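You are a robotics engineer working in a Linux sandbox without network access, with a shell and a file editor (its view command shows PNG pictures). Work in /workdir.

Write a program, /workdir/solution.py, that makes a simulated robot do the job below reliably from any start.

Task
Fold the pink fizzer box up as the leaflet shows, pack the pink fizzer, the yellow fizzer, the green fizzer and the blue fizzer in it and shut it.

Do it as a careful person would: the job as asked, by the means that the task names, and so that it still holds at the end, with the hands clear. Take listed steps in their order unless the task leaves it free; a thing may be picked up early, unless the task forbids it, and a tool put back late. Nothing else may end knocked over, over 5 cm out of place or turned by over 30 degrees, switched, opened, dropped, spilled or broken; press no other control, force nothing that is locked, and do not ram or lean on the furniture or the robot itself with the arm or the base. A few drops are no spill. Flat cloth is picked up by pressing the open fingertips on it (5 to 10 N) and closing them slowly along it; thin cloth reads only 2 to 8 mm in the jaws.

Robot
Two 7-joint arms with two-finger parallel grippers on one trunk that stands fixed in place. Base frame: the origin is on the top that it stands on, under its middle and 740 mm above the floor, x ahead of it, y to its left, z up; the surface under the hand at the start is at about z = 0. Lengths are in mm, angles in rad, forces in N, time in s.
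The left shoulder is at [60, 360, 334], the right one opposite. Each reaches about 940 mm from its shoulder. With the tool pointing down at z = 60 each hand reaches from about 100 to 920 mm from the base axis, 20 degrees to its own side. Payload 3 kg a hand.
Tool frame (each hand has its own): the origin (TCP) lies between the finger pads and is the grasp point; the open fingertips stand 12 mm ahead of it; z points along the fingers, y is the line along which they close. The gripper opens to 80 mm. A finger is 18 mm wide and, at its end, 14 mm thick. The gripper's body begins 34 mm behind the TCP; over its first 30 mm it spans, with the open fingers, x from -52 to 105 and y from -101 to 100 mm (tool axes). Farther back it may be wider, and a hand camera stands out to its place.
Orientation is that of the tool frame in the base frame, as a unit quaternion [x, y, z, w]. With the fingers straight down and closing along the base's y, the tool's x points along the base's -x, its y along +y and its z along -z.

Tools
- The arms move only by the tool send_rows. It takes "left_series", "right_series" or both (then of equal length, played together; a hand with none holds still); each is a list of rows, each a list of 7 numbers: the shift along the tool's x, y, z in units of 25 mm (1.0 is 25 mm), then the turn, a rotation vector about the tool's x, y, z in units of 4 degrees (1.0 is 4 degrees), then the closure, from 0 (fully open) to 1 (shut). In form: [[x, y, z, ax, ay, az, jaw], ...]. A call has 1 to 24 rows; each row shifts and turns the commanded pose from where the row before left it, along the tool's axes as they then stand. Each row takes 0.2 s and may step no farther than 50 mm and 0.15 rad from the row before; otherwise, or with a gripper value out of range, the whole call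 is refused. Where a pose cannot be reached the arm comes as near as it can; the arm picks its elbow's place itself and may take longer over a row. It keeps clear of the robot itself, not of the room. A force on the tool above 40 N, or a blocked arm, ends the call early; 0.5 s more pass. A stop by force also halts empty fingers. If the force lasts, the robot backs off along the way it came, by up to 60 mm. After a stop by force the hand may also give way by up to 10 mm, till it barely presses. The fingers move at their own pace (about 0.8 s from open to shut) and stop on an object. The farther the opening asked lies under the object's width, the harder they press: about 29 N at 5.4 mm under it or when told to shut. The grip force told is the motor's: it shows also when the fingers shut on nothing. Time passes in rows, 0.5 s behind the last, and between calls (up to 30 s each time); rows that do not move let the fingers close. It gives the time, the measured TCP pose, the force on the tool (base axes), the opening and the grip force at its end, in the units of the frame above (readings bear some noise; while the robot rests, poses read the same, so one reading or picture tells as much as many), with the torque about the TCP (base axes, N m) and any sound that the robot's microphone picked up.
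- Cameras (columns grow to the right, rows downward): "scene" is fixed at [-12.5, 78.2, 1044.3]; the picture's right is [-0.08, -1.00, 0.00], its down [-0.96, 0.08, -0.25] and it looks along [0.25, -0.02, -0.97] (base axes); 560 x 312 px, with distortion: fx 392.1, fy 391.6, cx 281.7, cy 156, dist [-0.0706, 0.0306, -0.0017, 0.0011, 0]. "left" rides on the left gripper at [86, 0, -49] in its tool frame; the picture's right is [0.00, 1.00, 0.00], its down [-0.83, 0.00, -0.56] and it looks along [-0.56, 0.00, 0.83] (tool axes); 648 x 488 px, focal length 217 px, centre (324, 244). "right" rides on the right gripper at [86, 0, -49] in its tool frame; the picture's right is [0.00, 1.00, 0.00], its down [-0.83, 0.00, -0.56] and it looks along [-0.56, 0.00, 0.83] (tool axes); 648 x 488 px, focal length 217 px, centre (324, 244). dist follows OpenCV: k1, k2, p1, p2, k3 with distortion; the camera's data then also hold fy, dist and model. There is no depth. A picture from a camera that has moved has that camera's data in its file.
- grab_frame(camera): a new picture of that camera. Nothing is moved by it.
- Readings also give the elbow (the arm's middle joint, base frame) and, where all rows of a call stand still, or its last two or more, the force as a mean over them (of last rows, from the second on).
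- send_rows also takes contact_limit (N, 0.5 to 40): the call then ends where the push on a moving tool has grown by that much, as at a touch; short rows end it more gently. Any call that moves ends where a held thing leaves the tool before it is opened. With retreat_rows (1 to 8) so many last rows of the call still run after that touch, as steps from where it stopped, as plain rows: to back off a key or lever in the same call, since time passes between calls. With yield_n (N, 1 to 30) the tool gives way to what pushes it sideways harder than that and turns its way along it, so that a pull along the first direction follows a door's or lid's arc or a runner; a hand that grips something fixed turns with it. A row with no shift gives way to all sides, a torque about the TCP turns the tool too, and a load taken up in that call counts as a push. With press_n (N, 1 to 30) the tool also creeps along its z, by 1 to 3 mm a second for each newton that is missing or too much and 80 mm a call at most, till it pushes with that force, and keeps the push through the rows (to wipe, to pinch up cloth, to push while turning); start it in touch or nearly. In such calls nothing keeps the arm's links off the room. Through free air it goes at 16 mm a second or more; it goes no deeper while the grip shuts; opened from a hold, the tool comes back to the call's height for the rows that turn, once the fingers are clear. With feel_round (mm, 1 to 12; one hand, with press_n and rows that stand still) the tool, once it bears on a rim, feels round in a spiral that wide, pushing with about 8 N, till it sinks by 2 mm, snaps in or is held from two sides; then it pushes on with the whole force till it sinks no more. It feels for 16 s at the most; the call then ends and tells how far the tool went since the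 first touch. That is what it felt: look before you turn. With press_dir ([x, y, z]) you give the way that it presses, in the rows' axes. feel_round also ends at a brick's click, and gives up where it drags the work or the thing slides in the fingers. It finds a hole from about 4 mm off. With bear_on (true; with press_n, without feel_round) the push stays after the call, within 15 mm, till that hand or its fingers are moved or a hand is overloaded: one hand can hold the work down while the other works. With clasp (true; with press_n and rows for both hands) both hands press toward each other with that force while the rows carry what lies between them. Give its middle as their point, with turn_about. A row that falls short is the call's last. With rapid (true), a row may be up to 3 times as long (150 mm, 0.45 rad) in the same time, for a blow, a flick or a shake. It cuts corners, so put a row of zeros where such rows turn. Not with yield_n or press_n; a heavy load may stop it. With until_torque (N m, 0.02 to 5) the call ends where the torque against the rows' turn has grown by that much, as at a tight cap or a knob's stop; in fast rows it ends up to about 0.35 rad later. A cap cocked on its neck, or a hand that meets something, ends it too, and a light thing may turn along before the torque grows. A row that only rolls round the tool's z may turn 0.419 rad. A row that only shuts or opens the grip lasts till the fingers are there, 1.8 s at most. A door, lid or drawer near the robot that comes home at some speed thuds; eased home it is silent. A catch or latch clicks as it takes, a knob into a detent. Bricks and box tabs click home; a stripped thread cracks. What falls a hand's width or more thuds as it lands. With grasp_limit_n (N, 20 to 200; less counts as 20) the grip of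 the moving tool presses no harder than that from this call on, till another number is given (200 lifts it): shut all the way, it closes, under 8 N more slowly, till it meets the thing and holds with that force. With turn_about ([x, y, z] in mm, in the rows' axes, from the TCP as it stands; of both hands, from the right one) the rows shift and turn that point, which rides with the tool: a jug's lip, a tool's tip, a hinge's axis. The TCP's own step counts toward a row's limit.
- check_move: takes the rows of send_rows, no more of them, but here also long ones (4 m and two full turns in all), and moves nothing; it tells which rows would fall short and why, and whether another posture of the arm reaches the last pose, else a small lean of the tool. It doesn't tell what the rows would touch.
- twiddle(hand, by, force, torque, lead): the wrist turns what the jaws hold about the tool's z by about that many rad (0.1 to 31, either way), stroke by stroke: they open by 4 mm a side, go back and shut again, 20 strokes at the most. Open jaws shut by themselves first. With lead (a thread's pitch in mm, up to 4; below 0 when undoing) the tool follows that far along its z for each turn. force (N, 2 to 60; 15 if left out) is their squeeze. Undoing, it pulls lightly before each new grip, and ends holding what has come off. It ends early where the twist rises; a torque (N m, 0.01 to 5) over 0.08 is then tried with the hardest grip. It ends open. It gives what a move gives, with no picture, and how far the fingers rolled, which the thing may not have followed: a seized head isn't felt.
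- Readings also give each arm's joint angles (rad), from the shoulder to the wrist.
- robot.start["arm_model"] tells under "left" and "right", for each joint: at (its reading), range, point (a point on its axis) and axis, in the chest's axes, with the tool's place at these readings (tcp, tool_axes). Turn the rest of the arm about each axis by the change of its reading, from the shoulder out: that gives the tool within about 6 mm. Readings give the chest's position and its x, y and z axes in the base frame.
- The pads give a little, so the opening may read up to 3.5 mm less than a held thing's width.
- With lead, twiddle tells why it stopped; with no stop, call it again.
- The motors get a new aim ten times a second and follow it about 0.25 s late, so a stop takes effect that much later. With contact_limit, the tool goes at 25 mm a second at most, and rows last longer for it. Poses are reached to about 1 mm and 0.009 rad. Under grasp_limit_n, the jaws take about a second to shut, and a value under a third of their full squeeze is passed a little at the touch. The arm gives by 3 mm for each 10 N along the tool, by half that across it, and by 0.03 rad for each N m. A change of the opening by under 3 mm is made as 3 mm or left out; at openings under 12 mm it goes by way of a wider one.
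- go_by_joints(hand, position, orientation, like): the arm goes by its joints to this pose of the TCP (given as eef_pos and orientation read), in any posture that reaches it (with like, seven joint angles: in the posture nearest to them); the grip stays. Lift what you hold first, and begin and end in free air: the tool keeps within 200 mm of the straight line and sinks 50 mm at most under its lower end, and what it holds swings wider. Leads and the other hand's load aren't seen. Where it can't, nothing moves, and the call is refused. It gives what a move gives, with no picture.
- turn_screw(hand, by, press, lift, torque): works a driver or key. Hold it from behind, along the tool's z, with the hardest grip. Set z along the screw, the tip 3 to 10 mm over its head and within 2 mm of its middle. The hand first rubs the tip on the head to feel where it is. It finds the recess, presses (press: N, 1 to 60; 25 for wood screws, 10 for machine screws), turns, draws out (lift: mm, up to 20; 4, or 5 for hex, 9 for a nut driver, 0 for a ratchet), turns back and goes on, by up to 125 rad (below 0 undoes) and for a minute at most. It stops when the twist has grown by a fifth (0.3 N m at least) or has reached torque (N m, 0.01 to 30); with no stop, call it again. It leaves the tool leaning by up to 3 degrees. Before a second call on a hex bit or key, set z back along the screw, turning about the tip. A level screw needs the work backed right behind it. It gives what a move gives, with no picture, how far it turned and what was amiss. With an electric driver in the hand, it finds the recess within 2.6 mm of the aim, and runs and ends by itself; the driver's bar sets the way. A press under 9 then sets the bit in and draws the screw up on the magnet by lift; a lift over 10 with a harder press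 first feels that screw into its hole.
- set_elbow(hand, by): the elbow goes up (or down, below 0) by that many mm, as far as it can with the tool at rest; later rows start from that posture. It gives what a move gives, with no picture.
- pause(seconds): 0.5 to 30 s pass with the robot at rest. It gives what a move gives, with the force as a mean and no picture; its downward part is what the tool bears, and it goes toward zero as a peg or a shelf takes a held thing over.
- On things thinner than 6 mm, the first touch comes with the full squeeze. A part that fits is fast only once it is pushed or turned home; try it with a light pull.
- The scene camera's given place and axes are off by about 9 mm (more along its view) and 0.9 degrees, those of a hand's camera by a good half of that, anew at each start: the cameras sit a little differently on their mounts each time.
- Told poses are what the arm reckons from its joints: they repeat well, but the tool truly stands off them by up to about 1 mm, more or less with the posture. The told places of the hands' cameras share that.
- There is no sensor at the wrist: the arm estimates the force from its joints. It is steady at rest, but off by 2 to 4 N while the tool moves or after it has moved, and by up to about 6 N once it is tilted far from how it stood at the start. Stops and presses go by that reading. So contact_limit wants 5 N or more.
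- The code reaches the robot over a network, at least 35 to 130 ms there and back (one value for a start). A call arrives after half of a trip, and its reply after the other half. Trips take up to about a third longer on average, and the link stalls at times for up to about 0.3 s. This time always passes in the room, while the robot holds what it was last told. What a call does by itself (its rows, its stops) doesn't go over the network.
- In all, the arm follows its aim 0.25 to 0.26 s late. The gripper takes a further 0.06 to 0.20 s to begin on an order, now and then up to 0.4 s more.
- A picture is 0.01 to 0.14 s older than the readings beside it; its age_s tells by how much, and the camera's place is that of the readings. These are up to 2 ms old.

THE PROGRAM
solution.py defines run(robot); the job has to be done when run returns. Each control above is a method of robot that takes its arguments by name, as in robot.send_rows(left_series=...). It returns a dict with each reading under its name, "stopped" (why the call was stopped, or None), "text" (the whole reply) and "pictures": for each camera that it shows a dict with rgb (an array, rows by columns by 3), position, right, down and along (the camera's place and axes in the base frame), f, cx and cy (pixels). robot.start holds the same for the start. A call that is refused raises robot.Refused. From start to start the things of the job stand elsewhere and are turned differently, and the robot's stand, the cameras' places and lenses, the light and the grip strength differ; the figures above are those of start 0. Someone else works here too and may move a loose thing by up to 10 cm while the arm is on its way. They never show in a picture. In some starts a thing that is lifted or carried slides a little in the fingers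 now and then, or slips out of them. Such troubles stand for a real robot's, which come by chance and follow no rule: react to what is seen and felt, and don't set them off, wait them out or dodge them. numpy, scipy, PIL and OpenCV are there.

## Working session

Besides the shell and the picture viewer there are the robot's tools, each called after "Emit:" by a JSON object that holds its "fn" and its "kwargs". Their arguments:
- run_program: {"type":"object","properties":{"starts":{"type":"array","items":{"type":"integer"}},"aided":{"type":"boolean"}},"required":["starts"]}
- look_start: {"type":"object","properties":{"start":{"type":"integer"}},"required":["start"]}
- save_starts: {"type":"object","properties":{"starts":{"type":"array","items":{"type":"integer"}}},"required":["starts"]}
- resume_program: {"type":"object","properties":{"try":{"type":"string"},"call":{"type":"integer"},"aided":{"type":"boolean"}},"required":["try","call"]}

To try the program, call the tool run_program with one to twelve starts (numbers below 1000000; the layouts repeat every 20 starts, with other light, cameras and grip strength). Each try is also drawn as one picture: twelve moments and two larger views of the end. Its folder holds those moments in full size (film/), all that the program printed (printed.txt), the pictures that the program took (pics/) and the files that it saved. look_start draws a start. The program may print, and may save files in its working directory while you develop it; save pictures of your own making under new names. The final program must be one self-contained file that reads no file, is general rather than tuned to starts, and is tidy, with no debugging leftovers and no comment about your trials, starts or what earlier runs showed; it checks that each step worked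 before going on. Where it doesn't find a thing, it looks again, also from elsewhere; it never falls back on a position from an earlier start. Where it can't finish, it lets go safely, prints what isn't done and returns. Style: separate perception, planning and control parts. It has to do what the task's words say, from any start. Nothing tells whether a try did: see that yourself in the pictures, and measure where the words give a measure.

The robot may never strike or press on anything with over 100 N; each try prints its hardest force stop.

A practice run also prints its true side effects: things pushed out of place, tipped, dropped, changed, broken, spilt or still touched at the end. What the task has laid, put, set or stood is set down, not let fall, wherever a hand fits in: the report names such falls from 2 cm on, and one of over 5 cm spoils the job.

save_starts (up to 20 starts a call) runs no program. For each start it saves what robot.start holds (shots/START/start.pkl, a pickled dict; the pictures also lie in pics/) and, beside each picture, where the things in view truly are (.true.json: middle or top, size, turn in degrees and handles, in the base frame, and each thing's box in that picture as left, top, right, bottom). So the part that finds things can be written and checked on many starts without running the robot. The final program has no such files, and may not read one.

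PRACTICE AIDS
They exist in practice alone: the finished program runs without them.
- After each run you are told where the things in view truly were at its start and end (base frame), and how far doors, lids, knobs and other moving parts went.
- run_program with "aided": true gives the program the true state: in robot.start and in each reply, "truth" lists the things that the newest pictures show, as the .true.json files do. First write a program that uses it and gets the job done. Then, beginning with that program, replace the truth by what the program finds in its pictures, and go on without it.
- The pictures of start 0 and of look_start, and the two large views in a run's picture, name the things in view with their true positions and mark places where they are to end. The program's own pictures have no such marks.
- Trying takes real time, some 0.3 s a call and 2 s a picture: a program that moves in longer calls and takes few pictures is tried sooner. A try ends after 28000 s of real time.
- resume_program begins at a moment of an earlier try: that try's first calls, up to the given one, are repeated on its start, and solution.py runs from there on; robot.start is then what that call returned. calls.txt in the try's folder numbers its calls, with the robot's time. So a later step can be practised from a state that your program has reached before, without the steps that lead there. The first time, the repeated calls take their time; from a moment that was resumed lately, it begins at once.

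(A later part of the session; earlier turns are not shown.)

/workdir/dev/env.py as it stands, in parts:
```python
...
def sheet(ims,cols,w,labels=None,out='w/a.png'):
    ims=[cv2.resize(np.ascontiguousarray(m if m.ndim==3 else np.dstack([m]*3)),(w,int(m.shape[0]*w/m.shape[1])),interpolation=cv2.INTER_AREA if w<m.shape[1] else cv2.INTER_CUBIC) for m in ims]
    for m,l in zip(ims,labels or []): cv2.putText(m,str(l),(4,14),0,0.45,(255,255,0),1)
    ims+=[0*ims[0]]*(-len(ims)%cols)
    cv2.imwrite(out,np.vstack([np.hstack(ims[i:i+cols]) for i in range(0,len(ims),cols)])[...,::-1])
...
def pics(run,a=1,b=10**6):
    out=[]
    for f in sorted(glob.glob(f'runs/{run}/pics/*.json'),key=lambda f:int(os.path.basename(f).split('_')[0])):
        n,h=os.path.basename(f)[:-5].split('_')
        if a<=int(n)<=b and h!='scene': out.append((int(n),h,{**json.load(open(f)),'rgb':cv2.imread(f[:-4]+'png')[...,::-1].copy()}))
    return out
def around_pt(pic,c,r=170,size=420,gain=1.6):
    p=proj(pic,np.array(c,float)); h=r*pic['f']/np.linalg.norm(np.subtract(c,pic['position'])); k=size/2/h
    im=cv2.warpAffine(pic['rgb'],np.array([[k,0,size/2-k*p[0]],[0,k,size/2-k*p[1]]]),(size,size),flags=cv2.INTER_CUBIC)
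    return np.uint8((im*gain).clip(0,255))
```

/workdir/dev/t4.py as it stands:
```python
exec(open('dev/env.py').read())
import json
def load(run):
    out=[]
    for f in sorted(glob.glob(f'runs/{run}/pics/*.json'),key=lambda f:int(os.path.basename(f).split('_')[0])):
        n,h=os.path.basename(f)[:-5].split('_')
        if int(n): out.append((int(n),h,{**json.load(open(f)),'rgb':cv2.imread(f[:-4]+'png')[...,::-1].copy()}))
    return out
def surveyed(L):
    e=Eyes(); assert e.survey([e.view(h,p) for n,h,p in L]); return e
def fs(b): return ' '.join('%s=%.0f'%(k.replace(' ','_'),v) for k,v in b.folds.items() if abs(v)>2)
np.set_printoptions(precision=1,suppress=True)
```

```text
truly, at the end (base frame, mm): pink fizzer box inside top [320.0, -101.0, 3.0], turned -162.0 degrees; pink fizzer box back wall middle [343.0, -171.0, 23.0], turned to 87.1 degrees (shut 90.0, open 0.0); pink fizzer box lid middle [322.0, -106.0, 44.0], turned to 93.0 degrees (shut 90.0, open 0.0); pink fizzer box left lid wing middle [394.0, -80.0, 28.0], turned to 91.1 degrees (shut 90.0, open 0.0); pink fizzer box wall top middle [298.0, -31.0, 45.0], turned to 87.4 degrees (shut 90.0, open 0.0); pink fizzer box left side middle [398.0, -74.0, 23.0], turned to 89.4 degrees (shut 90.0, open 0.0); fizzer box leaflet middle [572.0, 153.0, 133.0], turned -87.0 degrees; pink fizzer box front wall middle [297.0, -28.0, 23.0], turned to 89.3 degrees (shut 90.0, open 0.0); pink fizzer box lid flap middle [301.0, -39.0, 27.0], turned to 86.4 degrees (shut 90.0, open 0.0); pink fizzer box inner wall middle [299.0, -35.0, 24.0], turned to 91.6 degrees (shut 90.0, open 0.0); pink fizzer box right lid wing middle [248.0, -127.0, 28.0], turned to 89.8 degrees (shut 90.0, open 0.0); pink fizzer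 box right side middle [242.0, -124.0, 23.0], turned to 89.6 degrees (shut 90.0, open 0.0); fizzer tray middle [258.0, 283.0, 6.0], turned -60.0 degrees; purple t-shirt middle [574.0, -416.0, 28.0], its own corners (two of the hem, then the upper outer ends) [[545.0, -432.0, 7.0], [570.0, -439.0, 1.0], [634.0, -508.0, 1.0], [549.0, -322.0, 2.0]], the middle of its top edge [619.0, -405.0, 2.0], 22% lying open
truly, parts that move: pink fizzer box right back ear turns from 90 (shut) to 0 (open) degrees: 0 at the start, -7.8 to 146.1 on the way, 89.3 at the end; pink fizzer box right side turns from 90 (shut) to 0 (open) degrees: 0 at the start, 0 to 139.8 on the way, 89.6 at the end; pink fizzer box right lid wing turns from 90 (shut) to 0 (open) degrees: 0 at the start, 0 to 151.4 on the way, 89.8 at the end; pink fizzer box right front ear turns from 90 (shut) to 0 (open) degrees: -0 at the start, -7.5 to 145.7 on the way, 89.5 at the end; pink fizzer box back wall turns from 90 (shut) to 0 (open) degrees: -0 at the start, -1.2 to 90.6 on the way, 87.1 at the end; pink fizzer box lid turns from 90 (shut) to 0 (open) degrees: 0 at the start, -0.1 to 93 on the way, 93 at the end; pink fizzer box front wall turns from 90 (shut) to 0 (open) degrees: -0 at the start, -0.1 to 91 on the way, 89.3 at the end; pink fizzer box lid flap turns from 90 (shut) to 0 (open) degrees: 0 at the start, -0.1 to 119.4 on the way, 86.4 at the end
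The box is folded, packed and shut.

start 225: the program ran to its end; ended at 1371 s after 698 calls; force stops 0; side effects: none; picture: runs/129_start225/film.png
truly, at the start (base frame, mm): pink fizzer box middle [275.0, -85.0, 2.0], turned -117.0 degrees; pink fizzer middle [184.0, 283.0, 13.0], turned -51.0 degrees; pink fizzer box inside top [277.0, -86.0, 3.0], turned -117.0 degrees; yellow fizzer middle [233.0, 225.0, 13.0], turned -51.0 degrees; green fizzer middle [243.0, 332.0, 13.0], turned -51.0 degrees; blue fizzer middle [291.0, 273.0, 13.0], turned -51.0 degrees; fizzer box leaflet middle [570.0, 179.0, 133.0], turned -92.0 degrees; pink fizzer box left lid wing middle [486.0, -87.0, 2.0], turned to 0.0 degrees (shut 90.0, open 0.0); pink fizzer box lid flap middle [518.0, -208.0, 2.0], turned to 0.0 degrees (shut 90.0, open 0.0); pink fizzer box left back ear middle [407.0, -36.0, 2.0], turned to 0.0 degrees (shut 90.0, open 0.0); pink fizzer box lid middle [441.0, -169.0, 2.0], turned to 0.0 degrees (shut 90.0, open 0.0); pink fizzer box back wall middle [361.0, -128.0, 2.0], turned to -0.0 degrees (shut 90.0, open 0.0); pink fizzer box left side middle [322.0, 7.0, 2.0], turned to 0.0 degrees (shut 90.0, open 0.0); pink fizzer box right lid wing middle [401.0, -253.0, 2.0], turned to 0.0 degrees (shut 90.0, open 0.0); fizzer tray middle [238.0, 278.0, 6.0], turned -51.0 degrees
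truly, at the end (base frame, mm): pink fizzer box inside top [318.0, -89.0, 3.0], turned -161.0 degrees; pink fizzer box back wall middle [343.0, -159.0, 23.0], turned to 87.1 degrees (shut 90.0, open 0.0); pink fizzer box lid middle [320.0, -94.0, 43.0], turned to 93.8 degrees (shut 90.0, open 0.0); pink fizzer box wall top middle [294.0, -21.0, 45.0], turned to 86.7 degrees (shut 90.0, open 0.0); pink fizzer box left lid wing middle [393.0, -66.0, 27.0], turned to 87.5 degrees (shut 90.0, open 0.0); fizzer box leaflet middle [570.0, 179.0, 133.0], turned -92.0 degrees; pink fizzer box front wall middle [293.0, -18.0, 23.0], turned to 89.3 degrees (shut 90.0, open 0.0); pink fizzer box left side middle [395.0, -61.0, 23.0], turned to 89.6 degrees (shut 90.0, open 0.0); pink fizzer box inner wall middle [295.0, -24.0, 24.0], turned to 92.3 degrees (shut 90.0, open 0.0); pink fizzer box lid flap middle [297.0, -29.0, 25.0], turned to 85.7 degrees (shut 90.0, open 0.0); pink fizzer box right lid wing middle [247.0, -117.0, 27.0], turned to 92.6 degrees (shut 90.0, open 0.0); pink fizzer box right side middle [241.0, -115.0, 23.0], turned to 89.6 degrees (shut 90.0, open 0.0); fizzer tray middle [244.0, 281.0, 6.0], turned -51.0 degrees; purple t-shirt middle [574.0, -418.0, 29.0], its own corners (two of the hem, then the upper outer ends) [[544.0, -433.0, 7.0], [570.0, -439.0, 1.0], [634.0, -508.0, 1.0], [549.0, -322.0, 2.0]], the middle of its top edge [620.0, -405.0, 2.0], 22% lying open
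truly, parts that move: pink fizzer box left lid wing turns from 90 (shut) to 0 (open) degrees: 0 at the start, -0.1 to 146.2 on the way, 87.5 at the end; pink fizzer box lid flap turns from 90 (shut) to 0 (open) degrees: 0 at the start, 0 to 122.3 on the way, 85.7 at the end; pink fizzer box left back ear turns from 90 (shut) to 0 (open) degrees: 0 at the start, -8.4 to 150.1 on the way, 89.3 at the end; pink fizzer box lid turns from 90 (shut) to 0 (open) degrees: 0 at the start, -0.1 to 93.8 on the way, 93.8 at the end; pink fizzer box back wall turns from 90 (shut) to 0 (open) degrees: -0 at the start, -1.2 to 90.6 on the way, 87.1 at the end; pink fizzer box left side turns from 90 (shut) to 0 (open) degrees: 0 at the start, -0.1 to 140.1 on the way, 89.6 at the end; pink fizzer box right lid wing turns from 90 (shut) to 0 (open) degrees: 0 at the start, 0 to 155.8 on the way, 92.6 at the end; pink fizzer box right back ear turns from 90 (shut) to 0 (open) degrees: 0 at the start, -0.3 to 154.3 on the way, 89.3 at the end
The box is folded, packed and shut.

start 235: the program ran to its end; ended at 1530 s after 717 calls; force stops 0; side effects: none; picture: runs/129_start235/film.png
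truly, at the start (base frame, mm): pink fizzer box middle [282.0, 145.0, 2.0], turned -114.0 degrees; pink fizzer middle [206.0, 662.0, 13.0], turned -125.0 degrees; pink fizzer box inside top [284.0, 144.0, 3.0], turned -114.0 degrees; yellow fizzer middle [162.0, 600.0, 13.0], turned -125.0 degrees; green fizzer middle [268.0, 618.0, 13.0], turned -125.0 degrees; blue fizzer middle [224.0, 556.0, 13.0], turned -125.0 degrees; pink fizzer box lid flap middle [531.0, 34.0, 3.0], turned to 0.0 degrees (shut 90.0, open 0.0); pink fizzer box left lid wing middle [493.0, 153.0, 2.0], turned to -0.0 degrees (shut 90.0, open 0.0); fizzer tray middle [215.0, 609.0, 6.0], turned -125.0 degrees; pink fizzer box lid middle [452.0, 69.0, 2.0], turned to 0.3 degrees (shut 90.0, open 0.0); pink fizzer box left back ear middle [411.0, 200.0, 2.0], turned to 0.0 degrees (shut 90.0, open 0.0); pink fizzer box right lid wing middle [417.0, -17.0, 2.0], turned to -0.0 degrees (shut 90.0, open 0.0); pink fizzer box back wall middle [370.0, 106.0, 2.0], turned to 0.2 degrees (shut 90.0, open 0.0); purple t-shirt middle [576.0, -122.0, 31.0], its own corners (two of the hem, then the upper outer ends) [[544.0, -133.0, 9.0], [570.0, -140.0, 1.0], [634.0, -208.0, 1.0], [549.0, -22.0, 1.0]], the middle of its top edge [620.0, -105.0, 2.0], 21% lying open; pink fizzer box right back ear middle [327.0, 12.0, 2.0], turned to 0.0 degrees (shut 90.0, open 0.0); pink fizzer box left side middle [325.0, 239.0, 2.0], turned to 0.0 degrees (shut 90.0, open 0.0)
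truly, at the end (base frame, mm): pink fizzer box middle [436.0, -207.0, 2.0], turned -158.0 degrees; pink fizzer box inside top [437.0, -209.0, 3.0], turned -158.0 degrees; pink fizzer box lid middle [439.0, -214.0, 44.0], turned to 93.6 degrees (shut 90.0, open 0.0); pink fizzer box wall top middle [409.0, -141.0, 45.0], turned to 88.3 degrees (shut 90.0, open 0.0); pink fizzer box right lid wing middle [366.0, -240.0, 27.0], turned to 89.8 degrees (shut 90.0, open 0.0); pink fizzer box right side middle [361.0, -238.0, 23.0], turned to 89.7 degrees (shut 90.0, open 0.0); pink fizzer box lid flap middle [413.0, -149.0, 26.0], turned to 85.9 degrees (shut 90.0, open 0.0); pink fizzer box inner wall middle [411.0, -145.0, 24.0], turned to 90.8 degrees (shut 90.0, open 0.0); pink fizzer box front wall middle [408.0, -138.0, 23.0], turned to 89.3 degrees (shut 90.0, open 0.0); pink fizzer box back wall middle [464.0, -277.0, 23.0], turned to 87.1 degrees (shut 90.0, open 0.0); pink fizzer box left side middle [512.0, -176.0, 23.0], turned to 89.6 degrees (shut 90.0, open 0.0); purple t-shirt middle [571.0, -104.0, 27.0], its own corners (two of the hem, then the upper outer ends) [[539.0, -124.0, 4.0], [567.0, -136.0, 1.0], [634.0, -208.0, 1.0], [550.0, -20.0, 1.0]], the middle of its top edge [619.0, -104.0, 2.0], 21% lying open; fizzer box leaflet middle [548.0, 463.0, 133.0], turned -85.0 degrees
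truly, parts that move: pink fizzer box lid flap turns from 90 (shut) to 0 (open) degrees: 0 at the start, -0.1 to 118.9 on the way, 85.9 at the end; pink fizzer box left lid wing turns from 90 (shut) to 0 (open) degrees: -0 at the start, -0 to 151.6 on the way, 90 at the end; pink fizzer box lid turns from 90 (shut) to 0 (open) degrees: 0.3 at the start, -0.1 to 93.6 on the way, 93.6 at the end; pink fizzer box left back ear turns from 90 (shut) to 0 (open) degrees: 0 at the start, -7.1 to 154.2 on the way, 89.4 at the end; pink fizzer box right lid wing turns from 90 (shut) to 0 (open) degrees: -0 at the start, -0 to 151.4 on the way, 89.8 at the end; pink fizzer box back wall turns from 90 (shut) to 0 (open) degrees: 0.2 at the start, -1.2 to 90.6 on the way, 87.1 at the end; pink fizzer box right back ear turns from 90 (shut) to 0 (open) degrees: 0 at the start, 0 to 148.6 on the way, 89.3 at the end; pink fizzer box left side turns from 90 (shut) to 0 (open) degrees: 0 at the start, 0 to 139.5 on the way, 89.6 at the end
While packing the green fizzer: the green fizzer is no longer where it was
The box is folded, packed and shut.

start 238: the program ran to its end; ended at 1449 s after 699 calls; force stops 0; side effects: none; picture: runs/129_start238/film.png
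truly, at the start (base frame, mm): pink fizzer box middle [308.0, -162.0, 2.0], turned -124.0 degrees; pink fizzer middle [233.0, 285.0, 13.0], turned -51.0 degrees; pink fizzer box inside top [310.0, -163.0, 3.0], turned -124.0 degrees; yellow fizzer middle [281.0, 226.0, 13.0], turned -51.0 degrees; green fizzer middle [292.0, 333.0, 13.0], turned -51.0 degrees; blue fizzer middle [340.0, 273.0, 13.0], turned -51.0 degrees; pink fizzer box left back ear middle [445.0, -130.0, 2.0], turned to 0.0 degrees (shut 90.0, open 0.0); fizzer box leaflet middle [550.0, 192.0, 133.0], turned -83.0 degrees; pink fizzer box left side middle [366.0, -76.0, 2.0], turned to 0.0 degrees (shut 90.0, open 0.0); pink fizzer box left lid wing middle [517.0, -191.0, 3.0], turned to -0.0 degrees (shut 90.0, open 0.0); pink fizzer box left front ear middle [285.0, -22.0, 2.0], turned to 0.0 degrees (shut 90.0, open 0.0); pink fizzer box back wall middle [388.0, -216.0, 2.0], turned to 0.3 degrees (shut 90.0, open 0.0); pink fizzer box lid middle [462.0, -266.0, 3.0], turned to 0.6 degrees (shut 90.0, open 0.0); pink fizzer box front wall middle [229.0, -108.0, 2.0], turned to 0.0 degrees (shut 90.0, open 0.0); fizzer tray middle [286.0, 279.0, 6.0], turned -51.0 degrees; pink fizzer box wall top middle [208.0, -94.0, 2.0], turned to -0.0 degrees (shut 90.0, open 0.0)
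truly, at the end (base frame, mm): pink fizzer box inside top [320.0, -91.0, 3.0], turned -161.0 degrees; pink fizzer box back wall middle [345.0, -160.0, 23.0], turned to 87.1 degrees (shut 90.0, open 0.0); pink fizzer box lid middle [322.0, -96.0, 44.0], turned to 93.3 degrees (shut 90.0, open 0.0); pink fizzer box wall top middle [296.0, -23.0, 45.0], turned to 85.3 degrees (shut 90.0, open 0.0); fizzer box leaflet middle [550.0, 192.0, 133.0], turned -83.0 degrees; pink fizzer box left lid wing middle [393.0, -68.0, 28.0], turned to 92.0 degrees (shut 90.0, open 0.0); pink fizzer box left side middle [397.0, -62.0, 23.0], turned to 89.7 degrees (shut 90.0, open 0.0); pink fizzer box front wall middle [295.0, -19.0, 23.0], turned to 89.3 degrees (shut 90.0, open 0.0); pink fizzer box inner wall middle [297.0, -26.0, 24.0], turned to 93.7 degrees (shut 90.0, open 0.0); pink fizzer box lid flap middle [299.0, -30.0, 26.0], turned to 86.2 degrees (shut 90.0, open 0.0); pink fizzer box right lid wing middle [249.0, -119.0, 28.0], turned to 91.3 degrees (shut 90.0, open 0.0); pink fizzer box right side middle [243.0, -117.0, 23.0], turned to 89.4 degrees (shut 90.0, open 0.0); fizzer tray middle [286.0, 279.0, 6.0], turned -51.0 degrees; purple t-shirt middle [596.0, -433.0, 25.0], its own corners (two of the hem, then the upper outer ends) [[559.0, -453.0, 3.0], [580.0, -471.0, 1.0], [656.0, -553.0, 1.0], [587.0, -323.0, 2.0]], the middle of its top edge [653.0, -432.0, 4.0], 24% lying open
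truly, parts that move: pink fizzer box left back ear turns from 90 (shut) to 0 (open) degrees: 0 at the start, -8.3 to 154 on the way, 89.9 at the end; pink fizzer box left side turns from 90 (shut) to 0 (open) degrees: 0 at the start, 0 to 140.1 on the way, 89.7 at the end; pink fizzer box left lid wing turns from 90 (shut) to 0 (open) degrees: -0 at the start, -0 to 154.8 on the way, 92 at the end; pink fizzer box left front ear turns from 90 (shut) to 0 (open) degrees: 0 at the start, -8 to 145.4 on the way, 89.5 at the end; pink fizzer box back wall turns from 90 (shut) to 0 (open) degrees: 0.3 at the start, -1.1 to 90.6 on the way, 87.1 at the end; pink fizzer box lid turns from 90 (shut) to 0 (open) degrees: 0.6 at the start, -0.1 to 93.3 on the way, 93.3 at the end; pink fizzer box front wall turns from 90 (shut) to 0 (open) degrees: 0 at the start, -0.1 to 90.8 on the way, 89.3 at the end; pink fizzer box wall top turns from 90 (shut) to 0 (open) degrees: -0 at the start, -0 to 98.1 on the way, 85.3 at the end
While packing the green fizzer: the green fizzer is no longer where it was
The box is folded, packed and shut.
```

```bash
cd /workdir && cat > w/fin.py <<'E'
exec(open('dev/t4.py').read())
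END={203:(330,-81),204:(327,-76),207:(298,-91),209:(306,-91),210:(325,-80),212:(308,-87),214:(307,-87),220:(298,-87),221:(320,-101),225:(318,-89),235:(437,-209),238:(320,-91)}
ims,lab=[],[]
for s,c in END.items():
    L=[x for x in pics(f'129_start{s}',560) if x[2]['position'][2]>240]
    before=[x for x in L if x[1]=='left'][-2]; after=[x for x in L if x[1]=='right'][-1]
    for n,h,p in (before,after):
        ims.append(around_pt(p,(*c,20),150,400,140/np.percentile(p['rgb'],80))); lab.append(f'{s} #{n}')
sheet(ims,6,260,lab)
E
python3 w/fin.py; cmp solution.py w/final_f.py && cmp solution.py runs/129_start238/solution.py && echo same
grep -n -i -E "\bopen\(|pickle|truth|DEV\b|imwrite|imread|debug|trial run|start [0-9]|layout|TODO" solution.py; grep -n "print(" solution.py; sed -n 1,30p solution.py
```

```text
same
2185:            print(f"While {step.title}: {trouble}")
2251:        print("The box is folded, packed and shut.")
2255:        print(f"Stopped, because {trouble}. Not done: {'; '.join(stages)}.")
"""Fold the pink fizzer box, pack the four fizzers in it and shut it.

Lengths are in mm, forces in N and angles in degrees; only joint angles are in rad.
The parts of this file: geometry, perception, planning, control, the steps and the job.
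"""
import itertools
import re
from collections import Counter
from contextlib import suppress
from dataclasses import dataclass, field, replace
from functools import partial

import cv2
import numpy as np
from scipy import ndimage
from scipy.optimize import least_squares
from scipy.spatial import cKDTree
from scipy.spatial.transform import Rotation

# ======================================================================================
# Geometry: poses, the robot's arms and the box's blank
# ======================================================================================

HANDS = ("left", "right")
OTHER = {"left": "right", "right": "left"}
OWN_SIDE = {"left": 1, "right": -1}
UP = np.array([0.0, 0.0, 1.0])
TIP = 12.0          # how far the fingertips stand ahead of the TCP
FINGER = 14.0       # a fingertip's thickness
WIDE = 80.0         # the gripper's full opening
```

View /workdir/w/a.png

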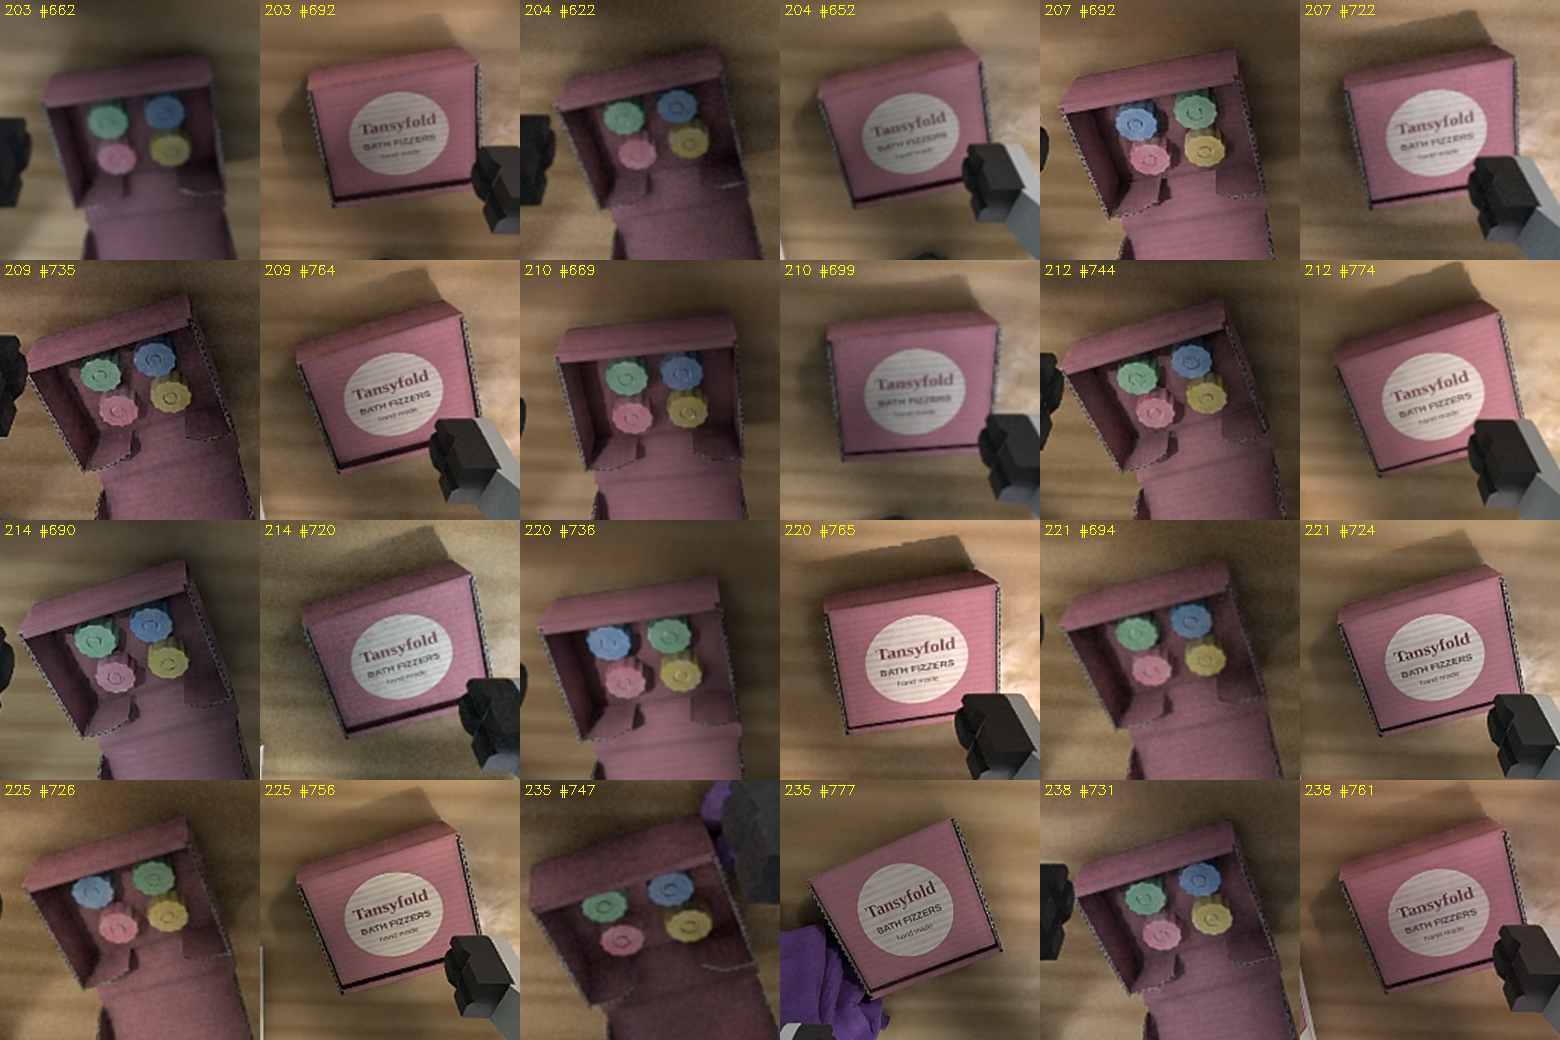

